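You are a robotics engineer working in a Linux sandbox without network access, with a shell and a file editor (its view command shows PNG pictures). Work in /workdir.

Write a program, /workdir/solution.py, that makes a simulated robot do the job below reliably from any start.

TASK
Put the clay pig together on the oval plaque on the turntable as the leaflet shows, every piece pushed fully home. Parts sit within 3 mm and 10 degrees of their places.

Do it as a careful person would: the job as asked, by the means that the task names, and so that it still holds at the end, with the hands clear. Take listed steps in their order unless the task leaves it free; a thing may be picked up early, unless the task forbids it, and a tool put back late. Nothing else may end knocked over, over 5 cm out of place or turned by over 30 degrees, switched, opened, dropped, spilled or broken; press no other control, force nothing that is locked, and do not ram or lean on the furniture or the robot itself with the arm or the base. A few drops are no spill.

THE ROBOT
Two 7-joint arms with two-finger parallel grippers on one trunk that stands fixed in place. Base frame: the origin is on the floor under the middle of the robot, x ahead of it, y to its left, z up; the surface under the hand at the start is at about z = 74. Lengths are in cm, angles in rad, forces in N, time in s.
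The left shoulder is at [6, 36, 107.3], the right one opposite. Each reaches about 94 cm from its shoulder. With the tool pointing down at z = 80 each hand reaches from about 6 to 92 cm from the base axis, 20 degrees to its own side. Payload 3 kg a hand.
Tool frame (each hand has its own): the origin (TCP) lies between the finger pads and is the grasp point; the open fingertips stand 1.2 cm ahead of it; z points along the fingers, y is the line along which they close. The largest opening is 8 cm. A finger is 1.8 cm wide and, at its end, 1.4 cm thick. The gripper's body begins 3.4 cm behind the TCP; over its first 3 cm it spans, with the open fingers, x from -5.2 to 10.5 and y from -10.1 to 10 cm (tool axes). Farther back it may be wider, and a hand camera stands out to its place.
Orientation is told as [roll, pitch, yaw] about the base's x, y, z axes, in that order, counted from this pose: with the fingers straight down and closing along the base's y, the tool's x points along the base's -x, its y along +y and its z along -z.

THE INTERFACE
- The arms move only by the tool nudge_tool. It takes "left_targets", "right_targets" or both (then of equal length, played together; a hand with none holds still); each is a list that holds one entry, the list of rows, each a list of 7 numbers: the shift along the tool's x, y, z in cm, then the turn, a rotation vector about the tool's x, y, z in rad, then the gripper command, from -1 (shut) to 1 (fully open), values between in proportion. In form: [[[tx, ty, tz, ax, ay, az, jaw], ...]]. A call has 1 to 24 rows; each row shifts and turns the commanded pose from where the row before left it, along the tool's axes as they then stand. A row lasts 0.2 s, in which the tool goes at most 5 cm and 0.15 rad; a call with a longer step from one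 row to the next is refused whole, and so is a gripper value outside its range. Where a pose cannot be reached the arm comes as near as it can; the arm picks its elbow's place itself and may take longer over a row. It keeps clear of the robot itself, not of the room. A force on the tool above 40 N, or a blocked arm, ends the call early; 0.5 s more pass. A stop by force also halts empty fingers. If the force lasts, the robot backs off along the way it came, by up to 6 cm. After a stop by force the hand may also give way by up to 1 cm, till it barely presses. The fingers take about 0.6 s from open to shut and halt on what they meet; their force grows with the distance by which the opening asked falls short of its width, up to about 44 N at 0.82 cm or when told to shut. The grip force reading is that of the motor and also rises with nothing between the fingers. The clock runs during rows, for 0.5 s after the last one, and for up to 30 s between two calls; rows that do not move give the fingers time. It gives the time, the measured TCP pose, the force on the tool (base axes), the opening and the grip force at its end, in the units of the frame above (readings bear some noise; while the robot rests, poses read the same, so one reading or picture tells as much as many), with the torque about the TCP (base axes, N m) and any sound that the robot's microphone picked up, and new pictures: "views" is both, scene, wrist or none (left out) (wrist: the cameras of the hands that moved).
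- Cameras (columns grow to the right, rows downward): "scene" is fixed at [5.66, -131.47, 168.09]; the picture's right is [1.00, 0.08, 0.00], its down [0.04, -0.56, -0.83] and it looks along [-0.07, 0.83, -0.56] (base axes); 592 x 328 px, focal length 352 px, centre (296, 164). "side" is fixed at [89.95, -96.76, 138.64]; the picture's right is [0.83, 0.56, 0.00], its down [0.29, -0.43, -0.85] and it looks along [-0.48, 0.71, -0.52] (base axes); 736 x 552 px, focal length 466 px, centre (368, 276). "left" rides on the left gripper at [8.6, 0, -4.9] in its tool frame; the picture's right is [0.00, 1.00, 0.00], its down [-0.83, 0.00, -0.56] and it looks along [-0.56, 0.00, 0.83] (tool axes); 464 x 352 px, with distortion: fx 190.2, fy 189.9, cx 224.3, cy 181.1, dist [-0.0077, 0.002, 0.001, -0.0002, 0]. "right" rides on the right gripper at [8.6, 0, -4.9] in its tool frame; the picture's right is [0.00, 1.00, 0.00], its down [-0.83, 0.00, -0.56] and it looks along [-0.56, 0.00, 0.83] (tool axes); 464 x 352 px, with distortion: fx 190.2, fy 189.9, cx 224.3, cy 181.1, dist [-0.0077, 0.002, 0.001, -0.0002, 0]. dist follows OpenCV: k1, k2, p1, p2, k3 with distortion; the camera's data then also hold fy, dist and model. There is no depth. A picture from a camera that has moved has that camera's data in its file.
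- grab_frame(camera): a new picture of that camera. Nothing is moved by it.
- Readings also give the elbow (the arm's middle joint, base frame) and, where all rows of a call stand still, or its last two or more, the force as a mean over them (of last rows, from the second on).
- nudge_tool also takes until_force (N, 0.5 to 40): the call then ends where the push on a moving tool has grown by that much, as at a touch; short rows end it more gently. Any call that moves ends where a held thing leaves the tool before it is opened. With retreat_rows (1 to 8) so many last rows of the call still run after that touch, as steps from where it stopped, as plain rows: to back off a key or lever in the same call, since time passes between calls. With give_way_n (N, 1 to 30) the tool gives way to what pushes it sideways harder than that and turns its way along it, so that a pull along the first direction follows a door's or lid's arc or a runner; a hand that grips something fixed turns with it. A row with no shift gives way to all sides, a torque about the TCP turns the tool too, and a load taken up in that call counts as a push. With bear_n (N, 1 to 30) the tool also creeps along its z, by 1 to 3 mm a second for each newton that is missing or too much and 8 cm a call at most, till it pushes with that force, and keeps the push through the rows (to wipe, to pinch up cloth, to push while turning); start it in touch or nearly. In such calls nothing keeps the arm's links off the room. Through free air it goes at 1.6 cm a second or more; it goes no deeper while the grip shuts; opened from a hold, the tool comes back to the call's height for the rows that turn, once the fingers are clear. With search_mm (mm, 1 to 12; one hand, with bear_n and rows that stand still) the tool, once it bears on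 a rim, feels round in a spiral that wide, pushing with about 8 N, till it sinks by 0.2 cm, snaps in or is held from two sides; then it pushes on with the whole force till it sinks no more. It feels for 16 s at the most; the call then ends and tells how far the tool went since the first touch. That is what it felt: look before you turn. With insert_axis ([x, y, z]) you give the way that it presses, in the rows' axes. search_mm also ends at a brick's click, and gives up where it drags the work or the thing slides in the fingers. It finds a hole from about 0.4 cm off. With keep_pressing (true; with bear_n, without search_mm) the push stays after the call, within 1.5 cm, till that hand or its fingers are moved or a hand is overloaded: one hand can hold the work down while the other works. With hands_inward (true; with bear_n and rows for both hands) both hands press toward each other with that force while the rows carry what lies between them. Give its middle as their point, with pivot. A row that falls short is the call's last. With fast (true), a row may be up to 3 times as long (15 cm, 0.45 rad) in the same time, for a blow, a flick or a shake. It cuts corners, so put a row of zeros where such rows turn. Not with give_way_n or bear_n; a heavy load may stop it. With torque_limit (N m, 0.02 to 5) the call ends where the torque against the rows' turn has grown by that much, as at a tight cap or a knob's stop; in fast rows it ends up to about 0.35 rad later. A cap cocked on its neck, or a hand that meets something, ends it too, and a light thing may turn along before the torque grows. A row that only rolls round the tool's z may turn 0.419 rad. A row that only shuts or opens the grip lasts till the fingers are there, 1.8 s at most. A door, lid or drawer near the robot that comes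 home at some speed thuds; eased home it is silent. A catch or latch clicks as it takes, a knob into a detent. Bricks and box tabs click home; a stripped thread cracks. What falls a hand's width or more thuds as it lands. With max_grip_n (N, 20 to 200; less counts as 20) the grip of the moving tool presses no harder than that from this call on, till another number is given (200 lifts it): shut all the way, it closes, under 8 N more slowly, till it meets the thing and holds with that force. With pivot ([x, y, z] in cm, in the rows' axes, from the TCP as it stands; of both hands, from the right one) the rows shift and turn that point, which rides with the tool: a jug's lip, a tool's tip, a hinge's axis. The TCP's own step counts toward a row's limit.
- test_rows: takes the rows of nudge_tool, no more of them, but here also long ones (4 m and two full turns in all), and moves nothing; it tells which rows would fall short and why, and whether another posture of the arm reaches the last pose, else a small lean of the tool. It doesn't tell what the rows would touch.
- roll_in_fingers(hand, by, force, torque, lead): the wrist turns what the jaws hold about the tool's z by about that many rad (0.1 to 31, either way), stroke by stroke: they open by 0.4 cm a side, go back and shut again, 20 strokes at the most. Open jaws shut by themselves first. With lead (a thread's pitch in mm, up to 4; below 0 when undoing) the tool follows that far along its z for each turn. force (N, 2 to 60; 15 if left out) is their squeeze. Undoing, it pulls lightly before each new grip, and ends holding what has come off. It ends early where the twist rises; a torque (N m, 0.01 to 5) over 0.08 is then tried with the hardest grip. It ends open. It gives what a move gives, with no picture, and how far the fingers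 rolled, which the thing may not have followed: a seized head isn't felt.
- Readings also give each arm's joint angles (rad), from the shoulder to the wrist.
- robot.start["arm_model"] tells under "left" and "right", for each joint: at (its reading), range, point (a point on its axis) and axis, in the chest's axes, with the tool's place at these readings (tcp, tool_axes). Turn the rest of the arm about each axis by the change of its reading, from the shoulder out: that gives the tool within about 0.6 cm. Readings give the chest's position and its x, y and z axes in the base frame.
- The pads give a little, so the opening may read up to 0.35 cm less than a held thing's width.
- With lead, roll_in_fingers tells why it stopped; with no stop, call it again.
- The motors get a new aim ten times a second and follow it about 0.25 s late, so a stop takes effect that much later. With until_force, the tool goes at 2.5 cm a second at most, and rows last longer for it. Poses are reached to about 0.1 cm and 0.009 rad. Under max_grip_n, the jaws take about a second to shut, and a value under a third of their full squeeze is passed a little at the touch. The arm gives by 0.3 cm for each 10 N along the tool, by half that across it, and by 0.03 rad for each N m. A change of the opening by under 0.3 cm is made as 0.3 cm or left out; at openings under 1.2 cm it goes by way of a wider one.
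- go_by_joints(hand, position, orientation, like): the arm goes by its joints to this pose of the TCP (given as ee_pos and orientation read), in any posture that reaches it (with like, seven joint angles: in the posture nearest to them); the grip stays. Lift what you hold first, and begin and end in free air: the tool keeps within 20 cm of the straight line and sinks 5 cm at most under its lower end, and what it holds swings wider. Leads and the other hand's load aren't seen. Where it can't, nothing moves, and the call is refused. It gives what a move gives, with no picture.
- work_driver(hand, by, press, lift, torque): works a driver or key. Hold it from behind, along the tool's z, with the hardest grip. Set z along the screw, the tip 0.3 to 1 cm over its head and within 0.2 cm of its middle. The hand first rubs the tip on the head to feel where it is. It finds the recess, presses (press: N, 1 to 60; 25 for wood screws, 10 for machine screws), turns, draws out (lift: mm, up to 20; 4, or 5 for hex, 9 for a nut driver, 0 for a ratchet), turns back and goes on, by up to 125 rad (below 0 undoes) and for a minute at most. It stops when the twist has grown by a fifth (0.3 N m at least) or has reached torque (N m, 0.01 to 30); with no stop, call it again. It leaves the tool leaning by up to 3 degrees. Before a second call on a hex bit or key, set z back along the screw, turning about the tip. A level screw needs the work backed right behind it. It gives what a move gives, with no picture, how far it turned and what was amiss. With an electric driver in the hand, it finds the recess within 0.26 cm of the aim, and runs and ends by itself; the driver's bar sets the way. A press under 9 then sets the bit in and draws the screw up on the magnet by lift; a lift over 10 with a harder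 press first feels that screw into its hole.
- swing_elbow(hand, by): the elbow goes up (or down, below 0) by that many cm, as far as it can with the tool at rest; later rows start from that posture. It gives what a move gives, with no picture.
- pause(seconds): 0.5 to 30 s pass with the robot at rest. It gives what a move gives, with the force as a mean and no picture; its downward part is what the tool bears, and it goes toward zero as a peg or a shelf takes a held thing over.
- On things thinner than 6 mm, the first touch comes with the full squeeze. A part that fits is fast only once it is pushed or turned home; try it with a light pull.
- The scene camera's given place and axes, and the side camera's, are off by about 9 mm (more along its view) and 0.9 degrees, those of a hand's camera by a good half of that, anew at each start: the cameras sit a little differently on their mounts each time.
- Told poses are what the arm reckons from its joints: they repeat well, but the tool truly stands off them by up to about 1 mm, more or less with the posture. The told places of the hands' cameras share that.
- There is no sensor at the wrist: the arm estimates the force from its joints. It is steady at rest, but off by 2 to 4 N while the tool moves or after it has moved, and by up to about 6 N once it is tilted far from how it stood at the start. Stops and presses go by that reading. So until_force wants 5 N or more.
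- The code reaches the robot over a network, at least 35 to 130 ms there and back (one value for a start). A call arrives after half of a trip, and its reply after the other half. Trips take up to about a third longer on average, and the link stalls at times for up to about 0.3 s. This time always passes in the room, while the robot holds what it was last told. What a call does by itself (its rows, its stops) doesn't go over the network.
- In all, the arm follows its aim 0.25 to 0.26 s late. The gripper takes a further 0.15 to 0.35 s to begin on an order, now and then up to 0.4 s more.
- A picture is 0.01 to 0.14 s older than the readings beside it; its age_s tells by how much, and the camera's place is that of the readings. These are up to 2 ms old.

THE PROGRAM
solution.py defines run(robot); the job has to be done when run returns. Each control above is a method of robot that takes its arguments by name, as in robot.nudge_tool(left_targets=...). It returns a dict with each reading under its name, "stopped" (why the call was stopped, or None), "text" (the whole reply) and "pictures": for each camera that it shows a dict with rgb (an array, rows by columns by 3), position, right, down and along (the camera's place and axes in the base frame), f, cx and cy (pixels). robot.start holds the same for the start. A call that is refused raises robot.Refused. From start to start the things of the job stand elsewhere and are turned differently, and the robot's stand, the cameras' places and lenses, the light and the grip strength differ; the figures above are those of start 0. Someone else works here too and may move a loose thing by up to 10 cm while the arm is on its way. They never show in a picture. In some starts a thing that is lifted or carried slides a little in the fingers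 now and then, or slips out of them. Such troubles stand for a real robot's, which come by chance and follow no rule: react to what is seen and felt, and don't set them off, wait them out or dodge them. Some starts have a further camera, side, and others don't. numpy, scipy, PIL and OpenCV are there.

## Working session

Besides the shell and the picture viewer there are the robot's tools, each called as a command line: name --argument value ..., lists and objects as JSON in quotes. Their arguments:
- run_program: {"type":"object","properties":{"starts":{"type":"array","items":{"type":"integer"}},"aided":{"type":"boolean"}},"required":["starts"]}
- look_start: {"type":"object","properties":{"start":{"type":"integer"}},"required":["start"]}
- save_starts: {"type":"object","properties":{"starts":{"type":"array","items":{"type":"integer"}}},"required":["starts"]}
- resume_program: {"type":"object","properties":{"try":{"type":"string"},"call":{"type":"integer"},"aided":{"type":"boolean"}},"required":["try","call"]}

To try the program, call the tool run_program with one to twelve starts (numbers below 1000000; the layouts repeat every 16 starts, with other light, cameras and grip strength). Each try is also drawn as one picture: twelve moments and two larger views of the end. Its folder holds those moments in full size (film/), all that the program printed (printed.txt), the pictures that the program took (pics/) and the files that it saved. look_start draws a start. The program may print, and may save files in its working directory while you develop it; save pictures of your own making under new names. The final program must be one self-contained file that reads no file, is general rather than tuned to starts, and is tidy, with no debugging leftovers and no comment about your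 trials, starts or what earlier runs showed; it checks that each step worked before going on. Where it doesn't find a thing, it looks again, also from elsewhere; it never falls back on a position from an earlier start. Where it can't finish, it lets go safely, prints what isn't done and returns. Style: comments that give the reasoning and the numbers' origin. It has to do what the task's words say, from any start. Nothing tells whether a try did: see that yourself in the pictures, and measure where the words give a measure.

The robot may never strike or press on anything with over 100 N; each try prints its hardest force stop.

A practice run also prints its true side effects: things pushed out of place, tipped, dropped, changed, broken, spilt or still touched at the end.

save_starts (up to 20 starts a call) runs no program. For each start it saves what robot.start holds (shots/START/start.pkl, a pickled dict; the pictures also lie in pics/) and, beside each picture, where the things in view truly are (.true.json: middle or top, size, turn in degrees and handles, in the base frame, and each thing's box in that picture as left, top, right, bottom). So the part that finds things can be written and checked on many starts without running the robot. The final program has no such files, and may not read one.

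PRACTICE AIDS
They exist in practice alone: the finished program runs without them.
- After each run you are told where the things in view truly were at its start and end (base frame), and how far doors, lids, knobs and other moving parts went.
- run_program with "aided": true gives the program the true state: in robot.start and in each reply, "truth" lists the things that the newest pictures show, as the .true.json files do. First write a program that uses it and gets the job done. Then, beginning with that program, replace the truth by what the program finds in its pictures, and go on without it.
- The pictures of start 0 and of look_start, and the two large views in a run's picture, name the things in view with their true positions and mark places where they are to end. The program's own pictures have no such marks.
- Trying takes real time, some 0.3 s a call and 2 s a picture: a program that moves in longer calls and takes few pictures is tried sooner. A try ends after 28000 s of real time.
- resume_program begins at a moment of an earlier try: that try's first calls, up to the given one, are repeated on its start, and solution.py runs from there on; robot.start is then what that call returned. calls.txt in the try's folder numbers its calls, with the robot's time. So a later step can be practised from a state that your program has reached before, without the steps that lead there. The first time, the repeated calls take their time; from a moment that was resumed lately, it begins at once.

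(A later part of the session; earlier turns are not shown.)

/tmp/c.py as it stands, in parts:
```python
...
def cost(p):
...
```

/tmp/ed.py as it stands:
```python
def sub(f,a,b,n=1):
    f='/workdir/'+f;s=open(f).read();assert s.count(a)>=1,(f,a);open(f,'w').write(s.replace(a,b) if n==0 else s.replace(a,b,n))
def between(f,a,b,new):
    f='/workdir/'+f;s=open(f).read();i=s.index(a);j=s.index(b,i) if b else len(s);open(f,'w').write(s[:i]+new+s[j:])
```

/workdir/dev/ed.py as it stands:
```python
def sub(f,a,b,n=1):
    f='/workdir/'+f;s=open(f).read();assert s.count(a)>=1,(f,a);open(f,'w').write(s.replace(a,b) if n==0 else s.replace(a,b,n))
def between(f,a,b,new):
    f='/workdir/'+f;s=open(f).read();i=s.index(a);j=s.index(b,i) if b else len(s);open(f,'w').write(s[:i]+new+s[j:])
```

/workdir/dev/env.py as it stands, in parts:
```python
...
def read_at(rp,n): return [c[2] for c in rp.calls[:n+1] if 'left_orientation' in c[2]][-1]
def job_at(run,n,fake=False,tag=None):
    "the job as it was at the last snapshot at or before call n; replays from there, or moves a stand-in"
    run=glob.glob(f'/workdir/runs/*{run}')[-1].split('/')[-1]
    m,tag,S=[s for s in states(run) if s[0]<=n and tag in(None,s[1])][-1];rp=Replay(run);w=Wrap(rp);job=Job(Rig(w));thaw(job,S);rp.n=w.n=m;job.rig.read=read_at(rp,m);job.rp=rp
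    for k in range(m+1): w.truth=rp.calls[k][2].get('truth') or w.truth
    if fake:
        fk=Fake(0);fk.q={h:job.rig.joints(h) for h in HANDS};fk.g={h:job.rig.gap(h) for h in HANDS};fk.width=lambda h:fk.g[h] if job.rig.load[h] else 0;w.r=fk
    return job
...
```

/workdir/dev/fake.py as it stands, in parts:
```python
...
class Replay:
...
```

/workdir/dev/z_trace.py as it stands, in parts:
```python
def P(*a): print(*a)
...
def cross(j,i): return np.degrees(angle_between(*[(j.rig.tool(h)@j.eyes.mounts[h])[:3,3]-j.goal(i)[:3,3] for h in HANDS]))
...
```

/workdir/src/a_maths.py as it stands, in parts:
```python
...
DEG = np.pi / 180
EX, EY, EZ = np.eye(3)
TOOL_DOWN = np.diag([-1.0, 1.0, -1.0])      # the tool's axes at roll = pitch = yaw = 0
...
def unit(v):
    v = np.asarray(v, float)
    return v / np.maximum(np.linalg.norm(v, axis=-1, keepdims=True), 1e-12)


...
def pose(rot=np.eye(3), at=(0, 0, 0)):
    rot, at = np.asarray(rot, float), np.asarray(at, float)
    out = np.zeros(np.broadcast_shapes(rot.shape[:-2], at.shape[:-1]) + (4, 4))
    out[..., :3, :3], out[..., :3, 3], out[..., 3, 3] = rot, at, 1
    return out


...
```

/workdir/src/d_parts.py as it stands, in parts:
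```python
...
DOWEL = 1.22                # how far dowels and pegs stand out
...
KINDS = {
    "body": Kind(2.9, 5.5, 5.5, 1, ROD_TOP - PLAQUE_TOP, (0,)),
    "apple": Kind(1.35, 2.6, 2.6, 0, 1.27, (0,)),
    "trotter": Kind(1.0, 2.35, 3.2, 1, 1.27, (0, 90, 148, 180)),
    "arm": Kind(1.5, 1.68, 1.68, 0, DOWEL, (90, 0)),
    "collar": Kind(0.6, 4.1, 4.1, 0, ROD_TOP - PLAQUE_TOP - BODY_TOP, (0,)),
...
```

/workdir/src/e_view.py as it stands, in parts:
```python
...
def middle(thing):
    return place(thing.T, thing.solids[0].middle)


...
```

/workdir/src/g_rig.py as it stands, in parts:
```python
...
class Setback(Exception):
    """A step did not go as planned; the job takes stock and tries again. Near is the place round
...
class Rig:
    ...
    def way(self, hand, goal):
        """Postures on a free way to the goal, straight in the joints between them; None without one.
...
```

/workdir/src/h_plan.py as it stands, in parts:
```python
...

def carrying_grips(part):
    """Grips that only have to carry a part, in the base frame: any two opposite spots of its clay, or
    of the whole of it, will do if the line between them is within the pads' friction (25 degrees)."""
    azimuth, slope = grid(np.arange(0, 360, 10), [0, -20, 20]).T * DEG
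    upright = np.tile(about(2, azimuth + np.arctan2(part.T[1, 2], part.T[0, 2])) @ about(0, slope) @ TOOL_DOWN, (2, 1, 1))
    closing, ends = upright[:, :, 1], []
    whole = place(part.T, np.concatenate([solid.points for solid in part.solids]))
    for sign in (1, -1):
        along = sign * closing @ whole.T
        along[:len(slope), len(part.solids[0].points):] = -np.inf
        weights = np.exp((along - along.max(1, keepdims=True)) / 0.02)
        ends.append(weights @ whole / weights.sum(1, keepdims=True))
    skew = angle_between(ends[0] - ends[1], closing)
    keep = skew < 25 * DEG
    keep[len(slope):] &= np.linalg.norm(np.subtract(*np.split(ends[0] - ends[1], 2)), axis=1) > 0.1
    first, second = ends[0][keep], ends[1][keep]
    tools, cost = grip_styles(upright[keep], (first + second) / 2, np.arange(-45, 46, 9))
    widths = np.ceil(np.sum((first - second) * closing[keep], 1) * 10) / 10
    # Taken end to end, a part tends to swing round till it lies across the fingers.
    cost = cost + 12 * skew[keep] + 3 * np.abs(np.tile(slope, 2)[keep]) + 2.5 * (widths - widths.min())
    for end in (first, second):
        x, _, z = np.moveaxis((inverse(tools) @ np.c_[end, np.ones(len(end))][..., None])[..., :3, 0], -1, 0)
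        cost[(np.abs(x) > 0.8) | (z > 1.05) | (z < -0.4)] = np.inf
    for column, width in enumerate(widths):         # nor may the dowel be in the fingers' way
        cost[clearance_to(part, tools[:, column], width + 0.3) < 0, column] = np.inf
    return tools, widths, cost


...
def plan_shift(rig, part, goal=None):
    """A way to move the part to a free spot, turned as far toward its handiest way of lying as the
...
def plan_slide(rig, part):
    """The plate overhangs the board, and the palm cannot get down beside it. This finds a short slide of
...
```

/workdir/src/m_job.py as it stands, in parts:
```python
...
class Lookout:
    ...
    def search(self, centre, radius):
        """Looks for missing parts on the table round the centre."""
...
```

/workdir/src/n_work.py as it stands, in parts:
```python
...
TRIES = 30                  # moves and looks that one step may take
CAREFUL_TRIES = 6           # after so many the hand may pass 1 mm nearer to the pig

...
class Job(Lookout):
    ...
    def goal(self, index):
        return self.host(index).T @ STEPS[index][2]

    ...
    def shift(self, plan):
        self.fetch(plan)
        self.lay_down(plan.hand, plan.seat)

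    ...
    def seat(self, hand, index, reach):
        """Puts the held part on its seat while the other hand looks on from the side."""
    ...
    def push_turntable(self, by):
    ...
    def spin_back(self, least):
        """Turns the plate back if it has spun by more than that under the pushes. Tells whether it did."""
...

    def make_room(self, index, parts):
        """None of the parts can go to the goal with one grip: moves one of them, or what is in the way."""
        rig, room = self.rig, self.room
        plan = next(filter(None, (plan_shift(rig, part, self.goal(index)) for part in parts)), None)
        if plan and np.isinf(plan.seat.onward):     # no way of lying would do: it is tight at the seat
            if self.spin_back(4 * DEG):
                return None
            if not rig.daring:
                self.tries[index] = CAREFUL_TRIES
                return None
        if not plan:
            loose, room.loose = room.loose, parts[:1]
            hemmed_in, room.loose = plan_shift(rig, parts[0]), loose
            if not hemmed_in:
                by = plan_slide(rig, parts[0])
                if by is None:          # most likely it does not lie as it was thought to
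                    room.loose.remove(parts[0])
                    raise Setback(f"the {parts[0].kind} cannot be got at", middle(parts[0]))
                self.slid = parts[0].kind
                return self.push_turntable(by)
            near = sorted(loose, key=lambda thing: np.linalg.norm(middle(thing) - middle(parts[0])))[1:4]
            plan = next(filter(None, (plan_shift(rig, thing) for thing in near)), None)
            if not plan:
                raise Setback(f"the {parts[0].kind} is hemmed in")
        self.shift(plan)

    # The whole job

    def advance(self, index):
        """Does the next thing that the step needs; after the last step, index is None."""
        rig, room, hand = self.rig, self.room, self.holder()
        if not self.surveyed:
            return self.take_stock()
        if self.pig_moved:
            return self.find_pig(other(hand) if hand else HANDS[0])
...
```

View /workdir/v/a.png

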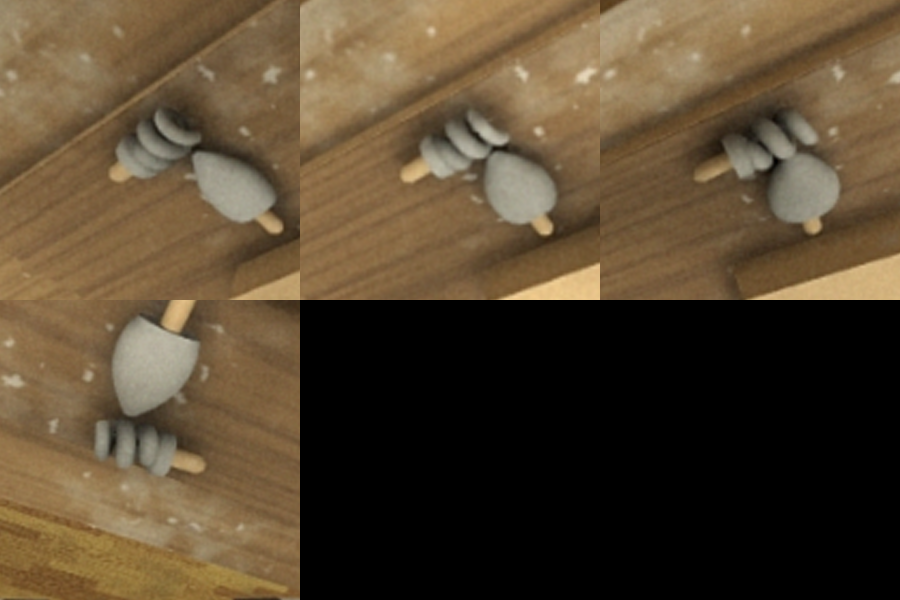

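```bash
cd /workdir && grep -n "max_grip" -B3 -A3 src/*.py; cat > /tmp/g.py <<'EOF'
import glob,re,collections
R=collections.defaultdict(list)
for f in sorted(glob.glob('/workdir/runs/0[12]*/log.txt')):
    run=f.split('/')[-2]
    if int(run[:3])<15: continue
    L=open(f).read().split('\n== ')
    for blk in L:
        if '-- lay_down' not in blk and 'grip on' not in blk and 'slipped' not in blk: continue
        m=re.findall(r'plan_(shift|move) \S+ (left|right) (\w+) c(\S+) w(\S+) op\S+ pick el(\S+?)/',blk)
        if not m or 'j0.0' not in blk: continue
        g=re.search(r'j0\.0 .*? g([\d.]+)/',blk)
        sh=[x for x in m if x[0]=='shift']
        fail='grip on' in blk;slip='slipped' in blk
        if sh and ('-- lay_down' in blk or m[-1][0]=='shift'):
            x=m[-1] if m[-1][0]=='shift' else sh[-1]
            R[x[2]].append(f"{x[4]}/{g.group(1)}{'F' if fail else 'S' if slip else ''}{'!' if 'thud' in blk else ''}")
for k,v in R.items(): print(k,len(v),' '.join(f'{a}x{n}' if n>1 else a for a,n in sorted(collections.Counter(v).items())))
EOF
python3 /tmp/g.py
```

```text
trotter 99 2.4/2.23 2.4/2.27x3 2.4/2.3 2.5/2.23x2 2.5/2.24x4 2.5/2.25x4 2.5/2.26 2.5/2.27x5 2.5/2.28x3 2.5/2.29 2.5/2.3x3 2.5/2.31x2 2.5/2.32x2 2.5/2.38 3.1/2.85 3.1/2.9 3.2/2.96 3.2/3.06x3 3.2/3.1 3.3/3.03 3.3/3.04x3 3.3/3.05x7 3.3/3.06x12 3.3/3.07x12 3.3/3.08x12 3.3/3.1x5 3.3/3.11 3.3/3.12x2 3.3/3.13 3.3/3.14x2 3.3/3.15
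tail 27 1.4/1.26x3 1.4/1.28x2 1.4/1.29x4 1.4/1.3x2 2.5/0.0F 2.5/0.0F! 2.5/2.2 2.5/2.24x2 2.5/2.52 2.5/2.53 2.5/2.54 2.5/2.71 2.5/2.73 2.6/2.54 2.6/2.56 3.5/3.38 3.5/3.4 3.5/3.46 3.6/3.41
arm 47 1.7/1.48x2 1.7/1.5x2 1.7/1.51x2 1.7/1.52x2 1.8/1.52 2.8/1.51F 2.8/1.5F 3.0/1.51Fx2 3.0/1.52F 3.0/1.5F 3.1/2.88 3.1/2.9x4 3.1/2.92x5 3.1/2.92Sx2 3.1/2.93 3.1/2.94x6 3.1/2.95x3 3.1/2.96x2 3.1/2.97 3.2/2.9 3.2/2.99 4.2/2.98F 4.2/3.98x2 4.2/4.0x2
ear 65 2.1/1.93x2 2.1/1.94 2.1/1.95 2.1/1.97 2.2/1.94x2 2.2/1.95x2 2.2/1.96 2.2/1.98x5 2.2/1.99x2 2.2/2.0x3 2.2/2.01x2 2.2/2.02x2 2.2/2.03 2.2/2.09 2.3/2.05x4 2.4/1.99 2.4/2.04 2.4/2.07x2 2.7/2.02F 2.9/0.0F 2.9/2.64 2.9/2.66x2 2.9/2.67x4 2.9/2.69x3 2.9/2.71 2.9/2.72 2.9/2.73x3 2.9/2.74x5 2.9/2.75x2 2.9/2.76 3.9/3.72 3.9/3.74 3.9/3.74S 4.0/3.74 4.0/3.75 4.0/3.76
snout 18 2.3/2.1 2.3/2.11x4 2.3/2.12x6 2.3/2.14x2 2.3/2.15x2 2.3/2.17x2 2.3/2.18
hat 41 1.8/1.69 1.9/1.68 1.9/1.69 1.9/1.7x32 1.9/1.71x3 1.9/1.72x2 2.7/1.69F
collar 7 3.7/1.08F 4.2/3.98x3 4.2/4.03 4.2/4.05x2
```

```bash
cd /workdir && export OPENBLAS_NUM_THREADS=1 && cat > dev/t_skew.py <<'EOF'
# t_skew : every carrying grip in the logs: angle between closing line and the part's axis, skew, outcome
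exec(open('/workdir/dev/env.py').read())
import re
R=collections.defaultdict(list)
for f in sorted(glob.glob('/workdir/runs/0[12]*/log.txt')):
    run=f.split('/')[-2]
    if int(run[:3])<15: continue
    rp=None
    for blk in open(f).read().split('\n== '):
        if '-- lay_down' not in blk and 'grip on' not in blk and 'slipped' not in blk: continue
        m=re.findall(r'plan_(shift|move) \S+ (left|right) (\w+) c(\S+) w(\S+) op\S+ pick el(\S+?)/',blk)
        g=re.search(r'#(\d+) +\S+ (l|r) nudge 1r \S+ \S+ \S+ j0\.0 .*? g([\d.]+)/',blk)
        if not m or not g: continue
        sh=[x for x in m if x[0]=='shift']
        if not(sh and ('-- lay_down' in blk or m[-1][0]=='shift')): continue
        x=m[-1] if m[-1][0]=='shift' else sh[-1];kind=x[2]
        if kind in('trotter','collar','snout'): continue
        c=re.findall(r'confirm \w+ \[.*?\] \[(.*?)\]',blk[:g.start()])
        if not c: continue
        ax=np.array(c[-1].split(),float)
        try: rp=rp or Replay(run)
        except Exception: break
        r=read_at(rp,int(g.group(1)));h={'l':'left','r':'right'}[g.group(2)]
        y=(Rotation.from_euler('xyz',r[h+'_orientation']).as_matrix()@TOOL_DOWN)[:,1]
        a=np.degrees(np.arccos(min(1,abs(unit(ax)@y))))
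        if a<75: R[kind].append(f"{a:.0f}°{x[4]}/{float(g.group(3)):.1f}{'F' if 'grip on' in blk else 'S' if 'slipped' in blk else ''}{'!' if 'thud' in blk else ''}")
for k,v in R.items(): P(k,len(v),' '.join(f'{a}x{n}' if n>1 else a for a,n in sorted(collections.Counter(v).items(),key=lambda e:float(e[0].split('°')[0]))))
EOF
python3 dev/t_skew.py; sed -n '/def jaws/,/def /p' src/g_rig.py; sed -n 40,80p src/d_parts.py
```

```text
tail 16 1°3.5/3.4x2 2°3.6/3.4 14°3.5/3.5 18°2.5/2.2 18°2.5/2.7 19°2.5/2.7 19°2.5/0.0F! 20°2.5/2.2 20°2.5/2.5x2 21°2.5/2.2 21°2.5/2.5 22°2.5/0.0F 29°2.6/2.5 30°2.6/2.6
arm 38 1°4.2/4.0 2°4.2/4.0 3°4.2/4.0 6°4.2/4.0 10°3.2/2.9 11°4.2/3.0F 16°3.2/3.0 16°3.1/2.9 18°3.1/2.9S 18°3.1/3.0 18°3.1/2.9 19°3.1/2.9x3 19°3.1/3.0 20°3.1/3.0x2 20°3.1/2.9x3 21°3.1/3.0 21°3.1/2.9x2 22°3.1/2.9 25°3.1/2.9 25°3.1/2.9S 25°3.1/3.0 29°3.1/2.9x2 30°3.1/2.9 31°3.1/2.9x2 38°3.0/1.5F 39°3.0/1.5F 40°3.0/1.5F 41°3.0/1.5F 49°2.8/1.5F 51°2.8/1.5F
ear 41 3°4.0/3.8 7°4.0/3.7 7°4.0/3.8 9°2.9/0.0F 10°3.9/3.7x2 10°2.9/2.7 11°3.9/3.7S 19°2.9/2.7 20°2.9/2.8x3 20°2.9/2.7x8 29°2.9/2.7 30°2.9/2.7x3 31°2.9/2.7x5 31°2.9/2.6 44°2.7/2.0F 60°2.4/2.1x2 60°2.4/2.0x2 62°2.2/2.0 63°2.2/2.1 68°2.3/2.0 69°2.3/2.0 70°2.3/2.0 73°2.3/2.0
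hat 1 42°2.7/1.7F
    def jaws(self, hand, opening, **options):
        self.opening[hand] = float(np.clip(opening, 0, WIDEST))
        self.stand(hand, **options)


    rod = np.r_[box((-0.4, -0.4, PLAQUE_TOP), (0.4, 0.4, ROD_TOP - 0.25)),
                box((-0.17, -0.17, ROD_TOP - 0.1), (0.17, 0.17, ROD_TOP))]
    return {
        "plaque": [Solid(lathe([(0, 0.994), (PLAQUE_TOP - 0.35, 1), (PLAQUE_TOP, 0.971)], sides=48)
                         * np.r_[PLAQUE_RADII, 1], "cream"),
                   Solid(rod + (0, ROD_AT, 0), "wood")]
        + [Solid(pin(0, 1.27) + (*at, PLAQUE_TOP), "wood") for at in PEGS["trotter"] + PEGS["apple"]],
        "body": [Solid(cut(torso, [TAIL_FACE]), "clay"),
                 Solid(torso[(place(inverse(TAIL_FACE), torso)[:, 1] < -2.7) & (torso[:, 1] > 0)], "clay"),
                 mark(pose(about(2, np.pi / 4), (0, 0, BODY_TOP)), 0.594, sides=4)]
        + [mark(face, HOLE_RADIUS) for face in ARM_FACES + [TAIL_FACE]],
        "head": [Solid(skull, "clay")] + [mark(face, HOLE_RADIUS) for face in head_faces]
        + [Solid(ball((s * 1.147, -2.05, 3.6), 0.235), "dark") for s in (1, -1)],
        "collar": [Solid(rounded([(0, 1.83), (0.58, 2.11), (COLLAR_TOP, 1.86)]), "red"),
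                   mark(pose(at=(0, 0, COLLAR_TOP)), 0.63), mark(UNDERSIDE, 0.63)],
        "apple": [Solid(rounded([(0, 0.79), (0.4, 1.11), (1.0, 1.3), (1.6, 1.31), (2.16, 1.14), (2.45, 0.62),
                                 (2.5, 0.05)]), "red"),
                  Solid(ball((0, 0, 2.62), (0.13, 0.13, 0.35)), "dark"), mark(UNDERSIDE, HOLE_RADIUS)],
        "trotter": [Solid(rounded([(0, 0.98), (0.4, 1.18), (0.9, 1.225), (1.4, 1.155), (1.93, 0.87), (2.15, 0.43),
                                   (2.2, 0.03)], TROTTER_STRETCH), "clay"), mark(UNDERSIDE, HOLE_RADIUS)],
        "arm": [Solid(rounded([(0, 0.70), (0.7, 0.83), (1.5, 0.865), (2.1, 0.83), (2.67, 0.70), (2.93, 0.34),
                               (2.98, 0.03)]), "clay"), dowel],
        "ear": [Solid(rounded([(0, 0.86), (0.4, 1.01), (0.9, 1.07), (1.5, 0.97), (2.1, 0.65), (2.7, 0.16)],
                              0.54), "clay"), dowel],
        "snout": [Solid(rounded([(0, 1.01), (0.73, 1.135), (SNOUT_TOP, 1.02)]), "clay"), dowel]
        + [mark(pose(at=(s * NOSTRIL_AT, 0, SNOUT_TOP)), 0.2, 1.45) for s in (1, -1)],
        "tail": [Solid(lathe([(0, 0.65), (1.8, 0.667), (2.3, 0.35)]), "clay"), dowel],
        "hat": [Solid(rounded([(0, 0.88), (0.5, 0.92), (1.1, 0.86), (1.7, 0.71), (2.4, 0.45)]), "red"), dowel,
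                Solid(lathe([(2.4, 0.45), (2.8, 0.2)]), "red"), Solid(ball((0, 0, 2.99), 0.28), "white")],
    }


SHAPES = make_shapes()


@dataclass
class Kind:
    waist: float            # the height at which the part is widest, and so is gripped
    width: float            # across x there
    depth: float            # across y there
    turns: int              # in how many turns about z it looks the same; 0 for a round part
```

```bash
cd /workdir && export OPENBLAS_NUM_THREADS=1 && cat > /tmp/p3.py <<'EOF'
exec(open('/workdir/dev/ed.py').read())
sub('src/h_plan.py','def carrying_grips(part):','def carrying_grips(part, daring):')
sub('src/h_plan.py','''    for end in (first, second):
''','''    # Taken across its corners, a long one may shoot out; the tail, whose coils are not its outline, the soonest.
    slant = np.arccos(np.minimum(np.abs(closing[keep] @ part.T[:3, 2]), 1)) / DEG
    cornered = (KINDS[part.kind].stroke == DOWEL) & (slant > (12 if part.kind == "tail" else 33)) & (slant < 55)
    cost[:, cornered] += 8 if daring else np.inf
    for end in (first, second):
''')
sub('src/h_plan.py','carrying_grips(part)\n    costs','carrying_grips(part, rig.daring)\n    costs')
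EOF
python3 /tmp/p3.py; grep -n "carrying_grips" src/*.py dev/*.py | cut -c1-120; cat dev/plan_all.py | head -30; cat > /tmp/s.py <<'EOF'
exec(open('/workdir/dev/env.py').read())
import re
# the states from which a diagonal tail grip was chosen: what is done now
for f in sorted(glob.glob('/workdir/runs/02*/log.txt')):
    run=f.split('/')[-2]
    for blk in open(f).read().split('\n== ')[1:]:
        m=re.findall(r'plan_shift \S+ (left|right) (tail|arm) c(\S+) w(2\.[5-9]|3\.0) ',blk)
        if m and 'j0.0' in blk:
            n=int(blk.split()[4]);k=m[-1][1]
            try: job=job_at(run,n,fake=True,tag='advance')
            except Exception as e: continue
            c=re.findall(k+r' \[(.*?)\] \[(.*?)\]',blk)
            if not c: continue
            at,ax=[np.array(x.split(),float) for x in c[-1]];p=min([t for t in job.room.loose if t.kind==k],key=lambda t:np.linalg.norm(middle(t)-at))
            z=unit(ax);x=unit(np.cross(z,EZ));R=np.c_[x,np.cross(z,x),z];p.T=pose(R,at-R@p.solids[0].middle)
            pl=plan_shift(job.rig,p);P(run,n,k,m[-1][2:],'->',pl and (round(pl.cost,1),pl.width))
EOF
python3 /tmp/s.py
```

```text
src/h_plan.py:54:def carrying_grips(part, daring):
src/h_plan.py:332:    tools, widths, grip_cost = carrying_grips(part, rig.daring)
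exec(open('/workdir/dev/env.py').read())
def desc(p):
    G=inverse(p.part.T)@p.pick.T;ax=G[2,:3];c=place(inverse(G),KINDS[p.part.kind].waist*EZ)
    el=lambda T:f"el{np.degrees(np.arcsin(-T[2,2])):3.0f} az{np.degrees(np.arctan2(T[1,2],T[0,2])):4.0f} cam{np.degrees(np.arctan2(T[1,0],T[0,0])):4.0f}"
    return f"{p.hand[0]} {p.cost:5.1f} phi {np.degrees(np.arctan2(ax[0],-ax[2])):4.0f} w {p.width:.1f} uw {c[0]:5.2f} {c[2]:4.2f} op {p.pick.opening:.1f} pick {el(p.pick.T)} {p.pick.cost:4.1f} seat {el(p.seat.T)} {p.seat.cost:4.1f}"
def settle(p):
    T=p.seat.T@inverse(p.pick.T)@p.part.T;k=p.part.kind;tilt=np.degrees(np.arccos(T[2,2]))
    rest=min({'trotter':(0,90,180),'snout':(90,180)}.get(k,KINDS[k].tilts[:1]),key=lambda r:abs(r-tilt));c=place(T,p.part.solids[0].middle)
    ax=unit(np.cross(EZ,T[:3,2])+1e-9*EX);R=turn(ax*(rest-tilt)*DEG)@T[:3,:3];R=frame_from(R[:,2],np.cross(R[:,2],EZ)) if k=='ear' else R;T=pose(R,c-R@p.part.solids[0].middle)
    T[2,3]+=room.floor(c)-place(T,skin(p.part))[:,2].min();p.part.T=T
    return f't{tilt:.0f} {c[0]-room.centre[0]:.0f},{c[1]-room.centre[1]:.0f}'
if __name__=='__main__':
  for s in map(int,[a for a in sys.argv[1:] if a!='-v']):
    rig=Rig(Fake(s));room=rig.room=true_room(s);out=[];t00=time.time()
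    for t in room.loose:
        if t.kind=='trotter' and abs(t.T[2,2])<.1: m=middle(t);t.T=t.T@pose(about(2,np.pi/2))
    for kind,host,rel in STEPS:
        goal=[t for t in room.things() if t.kind==host][0].T@rel;parts=[p for p in room.loose if p.kind==kind]
        if not parts: print(kind,'missing');continue
        for attempt in range(5):
            t=time.time();plans=[p for p in [plan_move(rig,p,goal) for p in parts] if p]
            p=min(plans,key=lambda p:p.cost) if plans else None
            if p: break
            q=next(filter(None,(plan_shift(rig,part,goal) for part in parts)),None)
            if not q:
                part=parts[0];all_=room.loose;room.loose=[part];alone=plan_shift(rig,part);room.loose=all_
                if alone:
                    for o in sorted([o for o in room.loose if o is not part],key=lambda o:np.linalg.norm(middle(o)-middle(part)))[:3]:
                        q=plan_shift(rig,o)
                        if q: break
027_start66 304 tail ('7.4', '2.5') -> (np.float64(9.1), np.float64(3.6))
027_start66 411 tail ('7.4', '2.5') -> (np.float64(10.2), np.float64(3.6))
027_start71 373 tail ('7.4', '2.5') -> None
027_start76 333 tail ('8.5', '2.5') -> (np.float64(10.5), np.float64(3.6))
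028_start82 364 tail ('7.4', '2.5') -> (np.float64(9.1), np.float64(3.6))
028_start87 361 tail ('7.4', '2.5') -> None
028_start87 614 tail ('8.2', '2.5') -> None
028_start88 438 tail ('9.5', '2.5') -> (np.float64(9.6), np.float64(3.6))
029_start103 449 tail ('7.4', '2.5') -> None
029_start98 300 arm ('12.9', '2.8') -> None
029_start98 405 tail ('7.4', '2.5') -> (np.float64(9.1), np.float64(3.6))
```

```bash
cd /workdir && export OPENBLAS_NUM_THREADS=1 && ./lg 029_start103 | grep "^tail" | sed -E 's/( mo:-)+/ mo-/g; s/( sh:-)+/ sh-/g' | cut -c1-400; cat > /tmp/s.py <<'EOF'
exec(open('/workdir/dev/env.py').read())
for run,n,k in (('029_start103',449,'tail'),('027_start71',373,'tail'),('029_start98',300,'arm')):
    job=job_at(run,n,fake=True,tag='advance');room=job.room;rig=job.rig
    p=[t for t in room.loose if t.kind==k][0];P(run,middle(p),p.T[:3,2],room.block.T[:2,3],[(t.kind,middle(t)) for t in room.loose if np.linalg.norm(middle(t)-middle(p))<7 and t is not p])
    loose,room.loose=room.loose,[p];h=plan_shift(rig,p);room.loose=loose;P('alone',h and (h.cost,h.width));t=time.time();P('slide',plan_slide(rig,p),time.time()-t)
EOF
python3 /tmp/s.py
```

```text
tail@449: insp mo- make mo- mo:r9.8 sh:r7.4 lay @466 insp mo:r10.2 @480 se:c0.7 x112***** v0/0 v25/5 ok [0 1 0] 6d
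029_start103 [ 48.86 -24.54  75.57] [-0.58 -0.81 -0.  ] [ 59.14 -22.97] []
alone None
slide None 12.29997181892395
027_start71 [ 48.84 -24.57  75.57] [-0.59 -0.81 -0.  ] [ 59.12 -22.99] []
alone None
slide None 12.43708872795105
029_start98 [ 47.73 -47.26  75.76] [-0.38  0.93  0.  ] [ 59.11 -38.03] [('tail', array([ 47.16, -43.6 ,  75.57])), ('ear', array([ 44.73, -43.74,  75.48]))]
alone (np.float64(7.06966810296229), np.float64(3.1))
slide [0. 4. 0.] 5.172444105148315
```

```bash
cd /workdir && export OPENBLAS_NUM_THREADS=1 && cat > /tmp/p4.py <<'EOF'
exec(open('/workdir/dev/ed.py').read())
between('src/n_work.py','    def make_room(','    # The whole job','''    def dare(self, index):
        """Allows the step what careful planning leaves out. Tells whether that is new."""
        self.tries[index] = max(self.tries[index], CAREFUL_TRIES)
        return not self.rig.daring

    def make_room(self, index, parts):
        """None of the parts can go to the goal with one grip: moves one of them, or what is in the way."""
        rig, room = self.rig, self.room
        plan = next(filter(None, (plan_shift(rig, part, self.goal(index)) for part in parts)), None)
        # Where no way of lying would do, it is tight at the seat.
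        if plan and np.isinf(plan.seat.onward) and (self.spin_back(4 * DEG) or self.dare(index)):
            return None
        if not plan:
            loose, room.loose = room.loose, parts[:1]
            hemmed_in, room.loose = plan_shift(rig, parts[0]), loose
            if not hemmed_in:
                by = plan_slide(rig, parts[0])
                if by is not None:
                    self.slid = parts[0].kind
                    return self.push_turntable(by)
                if self.dare(index):
                    return None
                room.loose.remove(parts[0])     # most likely it does not lie as it was thought to
                raise Setback(f"the {parts[0].kind} cannot be got at", middle(parts[0]))
            near = sorted(loose, key=lambda thing: np.linalg.norm(middle(thing) - middle(parts[0])))[1:4]
            plan = next(filter(None, (plan_shift(rig, thing) for thing in near)), None)
            if not plan:
                self.dare(index)
                raise Setback(f"the {parts[0].kind} is hemmed in")
        self.shift(plan)

''')
sub('src/n_work.py','CAREFUL_TRIES = 6           # after so many the hand may pass 1 mm nearer to the pig','CAREFUL_TRIES = 6           # after so many the hand may pass 1 mm nearer to the pig, and take doubtful grips')
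EOF
python3 /tmp/p4.py; for s in 103 104 111 101 107; do ./lg 029_start$s | grep "<Step\|!#" | sed -E 's/( mo:-)+/ mo-/g; s/( sh:-)+/ sh-/g' | cut -c1-330; echo; done
```

```text
arm@270: mo- make mo:r7.6 sh:r11.3 lay @287 insp mo:r7.6 @301 se:c0.6 x113************** <Step 6: the arm does not go home> @346 lay @356 SPIN find @371 insp mo:r7.9 @385 se:c0.4 x113****** v21/1 ok [-1 -2 1] 6d

tail@350: insp <Step 8: what looked like the tail is the ear> @357 insp mo:r12.0 <Step 8: the grip on the tail failed> @370 sear parts['tail'] @376 PLATE parts['tail'] @392 parts @438 insp mo:r10.4 @452 se:c0.4 x104***** v0/0 v29/0 ok [0 1 0] 5d
snout@519: insp Nr0 Nr1 Nr-1 Nr1 mo:r6.9 Nr-2 @533 se:c2.2 Nr-18 x51* <Step 10: the snout has shifted in the fingers> @543 se:c2.1 Nr0 x41* Nr0* Nr1* Nr0* Nr0* Nr0* v77/0 ok [0 -2 1] 9d
ear@631: mo- make mo:r11.7 sh:r6.8 lay !#643 stopped (right hand): the held thing left the tool; the commanded pose! <Step 12: stopped (right hand): the held thing left the tool; the commanded pose is now the measured one> @643 se:- lay <Step 12: the ear slipped out> @645 sear parts @651 insp mo:r10.7 @667 se:c3.3 x54***** v64/0

collar@317: insp mo:r7.9F <Step 7: the grip on the collar failed> @333 sear parts @341 insp mo:l8.4 @354 se:c0.3 x112**F*F****** v713/16 ok [0 0 0] 0d
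tail@390: insp <Step 8: what looked like the tail is the ear> @398 insp <Step 8: what looked like the tail is the ear> @404 insp mo:r8.7 @417 se:c0.8 x114****** v0/0 v27/0 ok [0 1 0] 6d
hat@636: insp mo:r14.6 mo- mo:r15.1 mo- mo:r14.2 mo:r14.2 mo:r14.3 mo:r13.9 mo:r14.8 mo:r14.8 mo:r13.6 mo:r12.9 mo:l14.1 mo:l14.2 mo:l14.4 mo:r11.7 sh:r2.2 layF @656 insp mo:r11.6 @668 se:c1.2 x117**********F*********F*****F******F**** <Step 13: the hat does not go home> @769 lay @778 insp mo:r13.9 @789 se:c1.0 x120**** v218/0 o

body@0: parts @35 insp mo:l4.1 !#48 stopped in row 4 (left hand): the held thing left the tool; the comman! @49 se:c0.5 <Step 1: the body slipped out> @51 sear parts['body'] @59 PLATE parts['body'] @72 parts @112 insp mo:l3.5 @125 se:c0.8 x66***F** v487/2 ok [1 0 0] 0d
snout@524: insp Nr0 Nr0 Nr0 Nr0 mo:r5.7 Nr2 @538 se:c2.1 Nr-11 x54* <Step 10: the snout has shifted in the fingers> @545 se:c2.2 Nr2 x40* Nr0* Nr0* Nr0* Nr0* Nr0* v62/0 ok [0 -2 1] 9d

apple@78: insp mo:l3.2 <Step 2: the apple is not where it was seen> @86 sear parts @92 insp mo:l3.3 @103 se:c0.6 x105**** v613/1 ok [0 0 1] 0d
arm@282: mo:r8.7 @290 se:c0.8 x121* <Step 6: the arm has shifted in the fingers> @302 se:c0.5 way_1.9s_None way_1.6s_None way_1.9s_None way_2.1s_None way_1.5s_None x33****** v0/0 v43/0 ok [-1 -1 1] 4d
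```

```bash
cd /workdir && export OPENBLAS_NUM_THREADS=1 && awk '/^== step 12 hat call 668/,/^== step 12 hat call 769/' runs/029_start111/log.txt | grep -v "refit\|^#.*go_by" | cut -c1-175 | head -70
```

```text
== step 12 hat call 668 t 985
   plan_seat 0.0s el45/az128/cam-53 c1.2
   load [ 0.17 -0.01  1.46] [-0.71  0.01 -0.71] [err hat [-0.2  0.4  0.6] 2d]
   OFF [ 1.3  0.7 32.1] [ 0. -1.  0.] 0.7s n2 x117 [err head [-0.4 -0.6  0. ] 0d x1] TRUE [ 2.  -1.  31.7] 1d
#677 1000.5 r nudge 3r [ 1.08 -0.14  1.18] j0.0 {'until_force': 8} -> [62.16, 4.19, 96.36] F[-3.0, 0.2, -0.7] M[0.11, -0.21, 0.05] g1.65/43.6 
   load [ 0.17 -0.01  1.46] [-0.71  0.01 -0.71] [err hat [0.1 0.2 0.5] 0d]
   OFF [ 0.5  0.4 16. ] [ 0. -0. -0.] 0.7s n2 x122 [err head [-0.7 -0.4  0. ] 0d x1] TRUE [ 1.  -1.  15.7] 0d
#680 1002.6 r nudge 3r [ 0.77 -0.01  0.77] j0.0 {'until_force': 8} -> [62.19, 4.23, 95.21] F[-2.6, -0.2, -0.1] M[0.09, -0.27, 0.02] g1.65/44.3 
   load [ 0.17 -0.01  1.47] [-0.71  0.   -0.71] [err hat [ 0.4 -0.4 -0. ] 1d]
   OFF [-0.   0.2  4.6] [ 0. -1.  0.] 1.1s n2 x125 [err head [-0.8 -0.4  0.1] 0d x0] TRUE [ 0.  -1.   4.7] 0d
#683 1004.6 r nudge 1r [ 0.35 -0.    0.34] j0.0 {'until_force': 8} -> [62.23, 4.26, 95.05] F[-3.9, 1.0, 5.6] M[0.02, -0.24, 0.11] g1.65/43.6 
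   load [ 0.18 -0.01  1.48] [-0.71  0.   -0.7 ] [err hat [-0.2  0.   0.2] 1d]
   OFF [-0.3  0.3  2.8] [ 0. -1. -0.] 0.8s n2 x126 [err head [-0.7 -0.1  0.1] 0d x0] TRUE [0.  0.  2.7] 0d
#686 1006.4 r nudge 1r [ 0.22 -0.    0.22] j0.0 {'until_force': 8} -> [62.23, 4.23, 95.04] F[-4.0, 0.7, 11.3] M[0.05, -0.2, 0.11] g1.65/43.7 
   load [ 0.18 -0.01  1.49] [-0.71  0.   -0.7 ] [err hat [-0.2 -0.3  0. ] 1d]
   OFF [-0.3  0.4  2.6] [ 0. -0. -0.] 0.7s n2 x126 [err head [-0.8 -0.3  0.1] 0d x0] TRUE [0.  0.  2.7] 0d
#689 1008.7 r nudge 4r [-1.24  0.02 -1.24] j0.0 {'until_force': 8} -> [62.16, 4.24, 96.23] F[-3.4, -0.8, -1.6] M[0.17, -0.25, -0.02] g1.65/43.5 
   load [ 0.18 -0.01  1.48] [-0.71  0.   -0.7 ] [err hat [ 0.1 -0.2 -0. ] 1d]
   OFF [-0.  -0.4 14.6] [ 0. -1.  0.] 0.7s n2 x123 [err head [-0.6 -0.9  0.1] 0d x0] TRUE [ 0.  -1.  14.7] 0d
   load [ 0.2  -0.01  1.49] [-0.71  0.   -0.71] [err hat [ 0.2 -0.3  0.8] 1d]
   OFF [-0.1 -0.4 14.4] [ 0. -1.  0.] 0.7s n2 x123 [err head [-0.7 -0.9  0.1] 0d x0] TRUE [ 0.  -1.  13.7] 0d
#694 1011.2 r nudge 1r [-0.07  0.02 -0.11] j0.0 {'until_force': 8} -> [62.21, 4.2, 96.34] F[-3.4, -0.6, -1.0] M[0.14, -0.04, -0.09] g1.65/43.7 
   load [ 0.19 -0.    1.47] [-0.71 -0.   -0.71] [err hat [-0.3  0.3  0.2] 1d]
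   OFF [-0.3  0.3 15.8] [-0. -0. -0.] 0.7s n2 x123 [err head [-0.7 -0.8  0.1] 0d x1] TRUE [ 1.   0.  15.7] 1d
#697 1013.3 r nudge 3r [0.75 0.   0.74] j0.0 {'until_force': 8} -> [62.24, 4.18, 95.24] F[-3.1, 1.0, -0.1] M[-0.04, -0.31, 0.07] g1.65/43.9 
   load [ 0.19 -0.    1.47] [-0.71 -0.   -0.71] [err hat [-0.   0.1  0.2] 1d]
   OFF [-0.3  0.8  4.9] [-0. -0. -0.] 0.7s n2 x126 [err head [-0.9 -0.5  0.1] 0d x0] TRUE [1.  0.  4.7] 1d
#700 1015.1 r nudge 2r [ 0.37 -0.    0.36] j0.0 {'until_force': 8} -> [62.25, 4.19, 95.06] F[-3.4, 0.5, 4.9] M[-0.07, -0.22, 0.17] g1.65/43.8 
   load [ 0.19 -0.    1.48] [-0.71 -0.   -0.7 ] [err hat [0.1 0.2 0.3] 1d]
   OFF [-0.4  0.8  2.9] [-0. -0. -0.] 1.0s n2 x126 [err head [-0.9 -0.4  0.1] 0d x0] TRUE [1.  0.  2.7] 1d
#703 1017.5 r nudge 1r [ 0.23 -0.    0.23] j0.0 {'until_force': 8} -> [62.26, 4.19, 95.07] F[-3.2, -0.2, 2.4] M[-0.17, -0.3, 0.14] g1.65/44.1 stopped in row 1 (right hand): th
   load [ 0.2  -0.    1.49] [-0.71 -0.   -0.7 ] [err hat [0.1 0.3 0.3] 1d]
   OFF [-0.5  0.9  2.9] [-0. -0.  0.] 0.7s n2 x126 [err head [-0.9 -0.4  0.1] 0d x0] TRUE [1.  0.  2.7] 1d
#706 1019.8 r nudge 4r [-1.23  0.01 -1.21] j0.0 {'until_force': 8} -> [62.15, 4.2, 96.71] F[-2.2, -0.5, 0.8] M[0.01, -0.26, 0.05] g1.65/44.1 
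   load [ 0.19 -0.01  1.47] [-0.71 -0.   -0.7 ] [err hat [ 0.1  0.3 -0.1] 1d]
   OFF [ 0.1  0.  19.4] [-0. -0. -0.] 0.8s n2 x122 [err head [-0.6 -0.8  0.1] 0d x0] TRUE [ 1.  -1.  19.7] 1d
   load [ 0.2  -0.01  1.46] [-0.71  0.   -0.7 ] [err hat [0.2 0.3 0.9] 1d]
   OFF [ 0.   0.1 19.4] [-0. -0. -0.] 0.7s n2 x122 [err head [-0.6 -0.9  0.1] 0d x0] TRUE [ 1.  -1.  18.7] 1d
#711 1022.5 r nudge 1r [0.38 0.   0.1 ] j0.0 {'until_force': 8} -> [62.29, 4.01, 96.47] F[-1.7, -0.4, 1.4] M[-0.06, -0.18, 0.13] g1.65/44.1 
   load [ 0.2  -0.01  1.48] [-0.71  0.   -0.7 ] [err hat [ 0.6 -0.5  0.6] 2d]
   OFF [-0.1  1.9 17.1] [-1.  0. -0.] 0.6s n2 x123 [err head [-0.6 -1.1  0.1] 0d x0] TRUE [ 2.   0.1 16.7] 2d
#714 1024.5 r nudge 3r [ 0.87 -0.    0.82] j0.0 {'until_force': 8} -> [62.31, 4.02, 95.21] F[-3.0, 1.6, -1.2] M[0.01, -0.09, 0.17] g1.65/44.2 
   load [ 0.19 -0.01  1.48] [-0.71  0.   -0.7 ] [err hat [ 0.7 -0.3 -0. ] 2d]
   OFF [-0.5  1.3  4.6] [-1.  0.  0.] 1.0s n2 x127 [err head [-0.8 -0.3  0.1] 1d x0] TRUE [1.  0.7 4.7] 1d
#717 1026.5 r nudge 1r [ 0.36 -0.    0.34] j0.0 {'until_force': 8} -> [62.32, 4.05, 95.05] F[-4.3, -0.1, 5.8] M[0.01, -0.18, 0.15] g1.65/44.4 
   load [ 0.2  -0.01  1.49] [-0.71  0.   -0.7 ] [err hat [-0.2 -0.1  0.3] 2d]
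   OFF [-0.8  1.1  2.9] [-1.  0.  0.] 0.7s n2 x127 [err head [-1.8 -0.4  0.1] 1d x1] TRUE [1.  0.7 2.7] 1d
#720 1028.7 r nudge 4r [-1.26  0.   -1.18] j0.0 {'until_force': 8} -> [62.28, 4.03, 96.45] F[-4.5, 0.4, -0.9] M[0.06, -0.31, -0.02] g1.65/44.2 
   load [0.19 0.   1.47] [-0.71  0.   -0.7 ] [err hat [ 0.3 -0.3  0.4] 2d]
   OFF [-0.5  0.8 17. ] [-1.  0. -0.] 0.7s n2 x124 [err head [-0.6 -0.9  0.1] 0d x1] TRUE [ 1.   0.1 16.7] 2d
   load [0.2  0.02 1.48] [-0.71 -0.   -0.7 ] [err hat [ 0.2 -0.4  0.4] 2d]
   OFF [-0.3  0.8 16.9] [-1.  0.  0.] 0.7s n2 x124 [err head [-0.6 -0.9  0.1] 0d x1] TRUE [ 1.   0.1 16.7] 2d
#725 1031.2 r nudge 1r [-0.19  0.03  0.24] j0.0 {'until_force': 8} -> [62.15, 4.22, 96.4] F[-3.1, -1.1, -1.7] M[0.14, -0.1, 0.06] g1.65/44.0 
   load [0.18 0.02 1.47] [-0.71 -0.   -0.7 ] [err hat [-0.2 -0.5 -0.2] 1d]
   OFF [-0.3 -1.2 16.4] [ 1.  0. -0.] 0.7s n2 x123 [err head [-0.5 -0.9  0.1] 0d x1] TRUE [-0.9 -1.1 16.7] 1d
#728 1033.5 r nudge 3r [ 0.78 -0.01  0.8 ] j0.0 {'until_force': 8} -> [62.08, 4.36, 95.96] F[-1.4, -0.3, 0.2] M[0.0, -0.1, 0.13] g1.65/43.4 stopped in row 3 (right hand): the 
   load [0.18 0.02 1.46] [-0.71  0.   -0.7 ] [err hat [ 0.2 -0.2  0.4] 1d]
   OFF [-0.4 -2.4 12. ] [1. 0. 0.] 0.7s n2 x124 [err head [-0.5 -0.5  0.1] 0d x1] TRUE [-1.9 -2.1 11.7] 1d
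#731 1035.4 r nudge 2r [-0.57 -0.   -0.58] j0.0 {'until_force': 8} -> [62.05, 4.3, 96.73] F[-1.6, -1.3, -0.3] M[0.01, -0.06, 0.09] g1.65/44.1 
   load [0.17 0.01 1.46] [-0.71  0.   -0.7 ] [err hat [-0.2  0.3  0.1] 1d]
   OFF [-0.  -2.3 19.7] [1. 0. 0.] 0.7s n2 x122 [err head [-0.4 -0.7  0.1] 0d x1] TRUE [-0.9 -2.  19.7] 1d
   load [0.19 0.01 1.47] [-0.71  0.   -0.7 ] [err hat [-0.1  0.3  0.9] 1d]
   OFF [-0.  -2.3 19.5] [ 1.  0. -0.] 0.7s n2 x122 [err head [-0.4 -0.8  0.1] 0d x1] TRUE [-0.9 -2.  18.7] 1d
#736 1037.9 r nudge 1r [ 0.43 -0.2   0.07] j0.0 {'until_force': 8} -> [62.33, 4.19, 96.44] F[-1.2, -0.6, 0.0] M[0.1, -0.03, 0.08] g1.65/44.2 
   load [0.19 0.01 1.47] [-0.71  0.   -0.7 ] [err hat [-0.4  0.2  0.2] 2d]
   OFF [-1.4  0.1 16.7] [ 0. -2.  0.] 0.7s n2 x123 [err head [-0.7 -0.9  0.1] 0d x1] TRUE [-0.1  1.  16.7] 1d
#739 1040.0 r nudge 3r [ 0.82 -0.03  0.81] j0.0 {'until_force': 8} -> [62.34, 4.22, 95.32] F[-4.2, -1.0, 0.4] M[0.11, -0.19, -0.03] g1.65/44.4 
   load [0.19 0.02 1.49] [-0.72  0.   -0.7 ] [err hat [-0.3  0.5  0.8] 2d]
   OFF [-1.   0.5  5.5] [ 0. -2. -0.] 0.7s n2 x126 [err head [-1.7  0.1  0.1] 0d x1] TRUE [-0.   0.   4.7] 1d
#742 1042.3 r nudge 2r [ 0.41 -0.02  0.4 ] j0.0 {'until_force': 8} -> [62.36, 4.23, 95.07] F[-4.1, -0.2, 1.4] M[-0.08, -0.23, 0.11] g1.65/44.0 stopped in row 2 (right hand): t
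```

```bash
cd /workdir && export OPENBLAS_NUM_THREADS=1 && awk '/^== step 5 arm call 301/,/^== step 5 arm call 346/' runs/029_start103/log.txt | grep  "gauge\|load\|stop" | cut -c1-175 | head -40; sed -n 47,70p dev/z_trace.py | cut -c1-330
```

```text
   load [1.03 0.07 1.66] [-0.89 -0.03 -0.45] [err arm [-1.6  1.9 -1.4] 6d]
   load [1.03 0.08 1.66] [-0.89 -0.03 -0.45] [err arm [-1.4  1.6 -1.7] 7d]
   load [1.04 0.08 1.66] [-0.89 -0.03 -0.45] [err arm [-1.6  1.7 -1. ] 7d]
   load [1.04 0.08 1.66] [-0.89 -0.03 -0.45] [err arm [-1.4  1.4 -1.4] 7d]
   load [1.05 0.08 1.67] [-0.89 -0.03 -0.45] [err arm [-1.3  1.  -1.7] 5d]
   load [1.05 0.08 1.65] [-0.89 -0.03 -0.45] [err arm [-1.4  0.9 -1.5] 5d]
   load [1.06 0.08 1.65] [-0.89 -0.02 -0.45] [err arm [-1.5  0.6 -1.4] 5d]
   load [1.06 0.08 1.65] [-0.89 -0.02 -0.45] [err arm [-1.1  2.  -1.4] 5d]
   load [1.07 0.08 1.66] [-0.89 -0.02 -0.45] [err arm [-0.5  1.9 -1.2] 3d]
   load [1.08 0.08 1.65] [-0.89 -0.02 -0.45] [err arm [-0.5  1.7 -1.2] 4d]
   load [1.09 0.08 1.65] [-0.89 -0.02 -0.45] [err arm [-1.4  1.7 -0.7] 4d]
   load [1.09 0.08 1.65] [-0.89 -0.02 -0.45] [err arm [-0.4  2.  -0.7] 4d]
   load [1.23 0.12 1.68] [-0.87 -0.04 -0.48] [err arm [ 0.  -0.1 -1.2] 6d]
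   load [1.25 0.13 1.66] [-0.87 -0.04 -0.49] [err arm [ 0.  -0.3 -1. ] 6d]
    trace(Job,'gauge_load',lambda j,*a:snap(j,'load'),lambda r,c,j,h,*a:P(f'   load {j.rig.load[h].T[:3,3]} {j.rig.load[h].T[:3,2]}',err(j,j.held(h))))
    trace(Job,'gauge',lambda j,*a:snap(j,'gauge'),lambda r,c,j,h,i,w,*d:P(f'   OFF {(r[1][:3,3]*10).round(1)} {rv(r[1])} {c:.1f}s n{len(w)} x{cross(j,i):.0f}',err(j,j.host(i)),true_off(j,j.held(h),i)))
    trace(Job,'let_go',lambda j,*a:snap(j,'let_go'),lambda r,c,j,h,i,*a:P(f'   CHECK',true_off(j,j.room.built[-1],i)))
    trace(None,'colour_votes',None,lambda r,c,t,v,*a:sys._getframe(2).f_code.co_name!='gauge_seat' and P(f'   votes {t.kind} {r.round()} v{len(v)}'))
    trace(Rig,'way',None,lambda r,c,*a:(c>3 or r is None) and P(f'   way {c:.1f}s',r and len(r)))
    trace(None,'refit',None,lambda r,c,t,v,*a,**k:P(f'   refit {t.kind} {r[0]:.2f} {r[1]:.0f} v{len(v)} {c:.1f}s'))
    trace(None,'nostrils',None,lambda r,c,s,v,*a:r and P(f'   nostrils {v.hand[0]} {r[0]/DEG:.1f} +-{r[1]/DEG:.1f} {r[2]:.2f}'))
    trace(None,'read_tokens',None,lambda r,c,*a:P('   tokens',r))
    for n in('plan_twist','plan_move','plan_seat','plan_shift'): trace(None,n,None,lambda r,c,*a,n=n,**k:P(f'   {n} {c:.1f}s',pdesc(r)))
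    trace(None,'plan_spin',lambda rig,a:P(f'-- SPIN {a/DEG:.0f}'))
    trace(None,'plan_slide',None,lambda r,c,*a:P(f'   plan_slide {c:.1f}s',r))
def cross(j,i): return np.degrees(angle_between(*[(j.rig.tool(h)@j.eyes.mounts[h])[:3,3]-j.goal(i)[:3,3] for h in HANDS]))
def true_off(j,part,i):
    "offset of the part's box middle from where it belongs, in the seat's frame; and tilt's difference"
    raw=[t for t in j.rig.robot.truth if t['name'] in NAMES];a=[t for t in raw if NAMES[t['name']]==part.kind];b=[true_thing(t) for t in raw if NAMES[t['name']]==STEPS[i][1]]
    if not a or not b: return ''
    t=min(a,key=lambda t:np.linalg.norm(np.array(t['centre'])-middle(part)));G=b[0].T@STEPS[i][2];zc=t['size'][2]/2-(1.2 if part.kind in('arm','ear','snout','tail','hat') else 0)
    return f"TRUE {((place(inverse(G),t['centre'])-zc*EZ)*10).round(1)} {t['tilt']-np.degrees(np.arccos(np.clip(G[2,2],-1,1))):.0f}d"
def start_job(robot):
    sys.stdout=Tee();install();job=Job(Rig(Wrap(robot)));job.states=open('states.pkl','wb');return job
```

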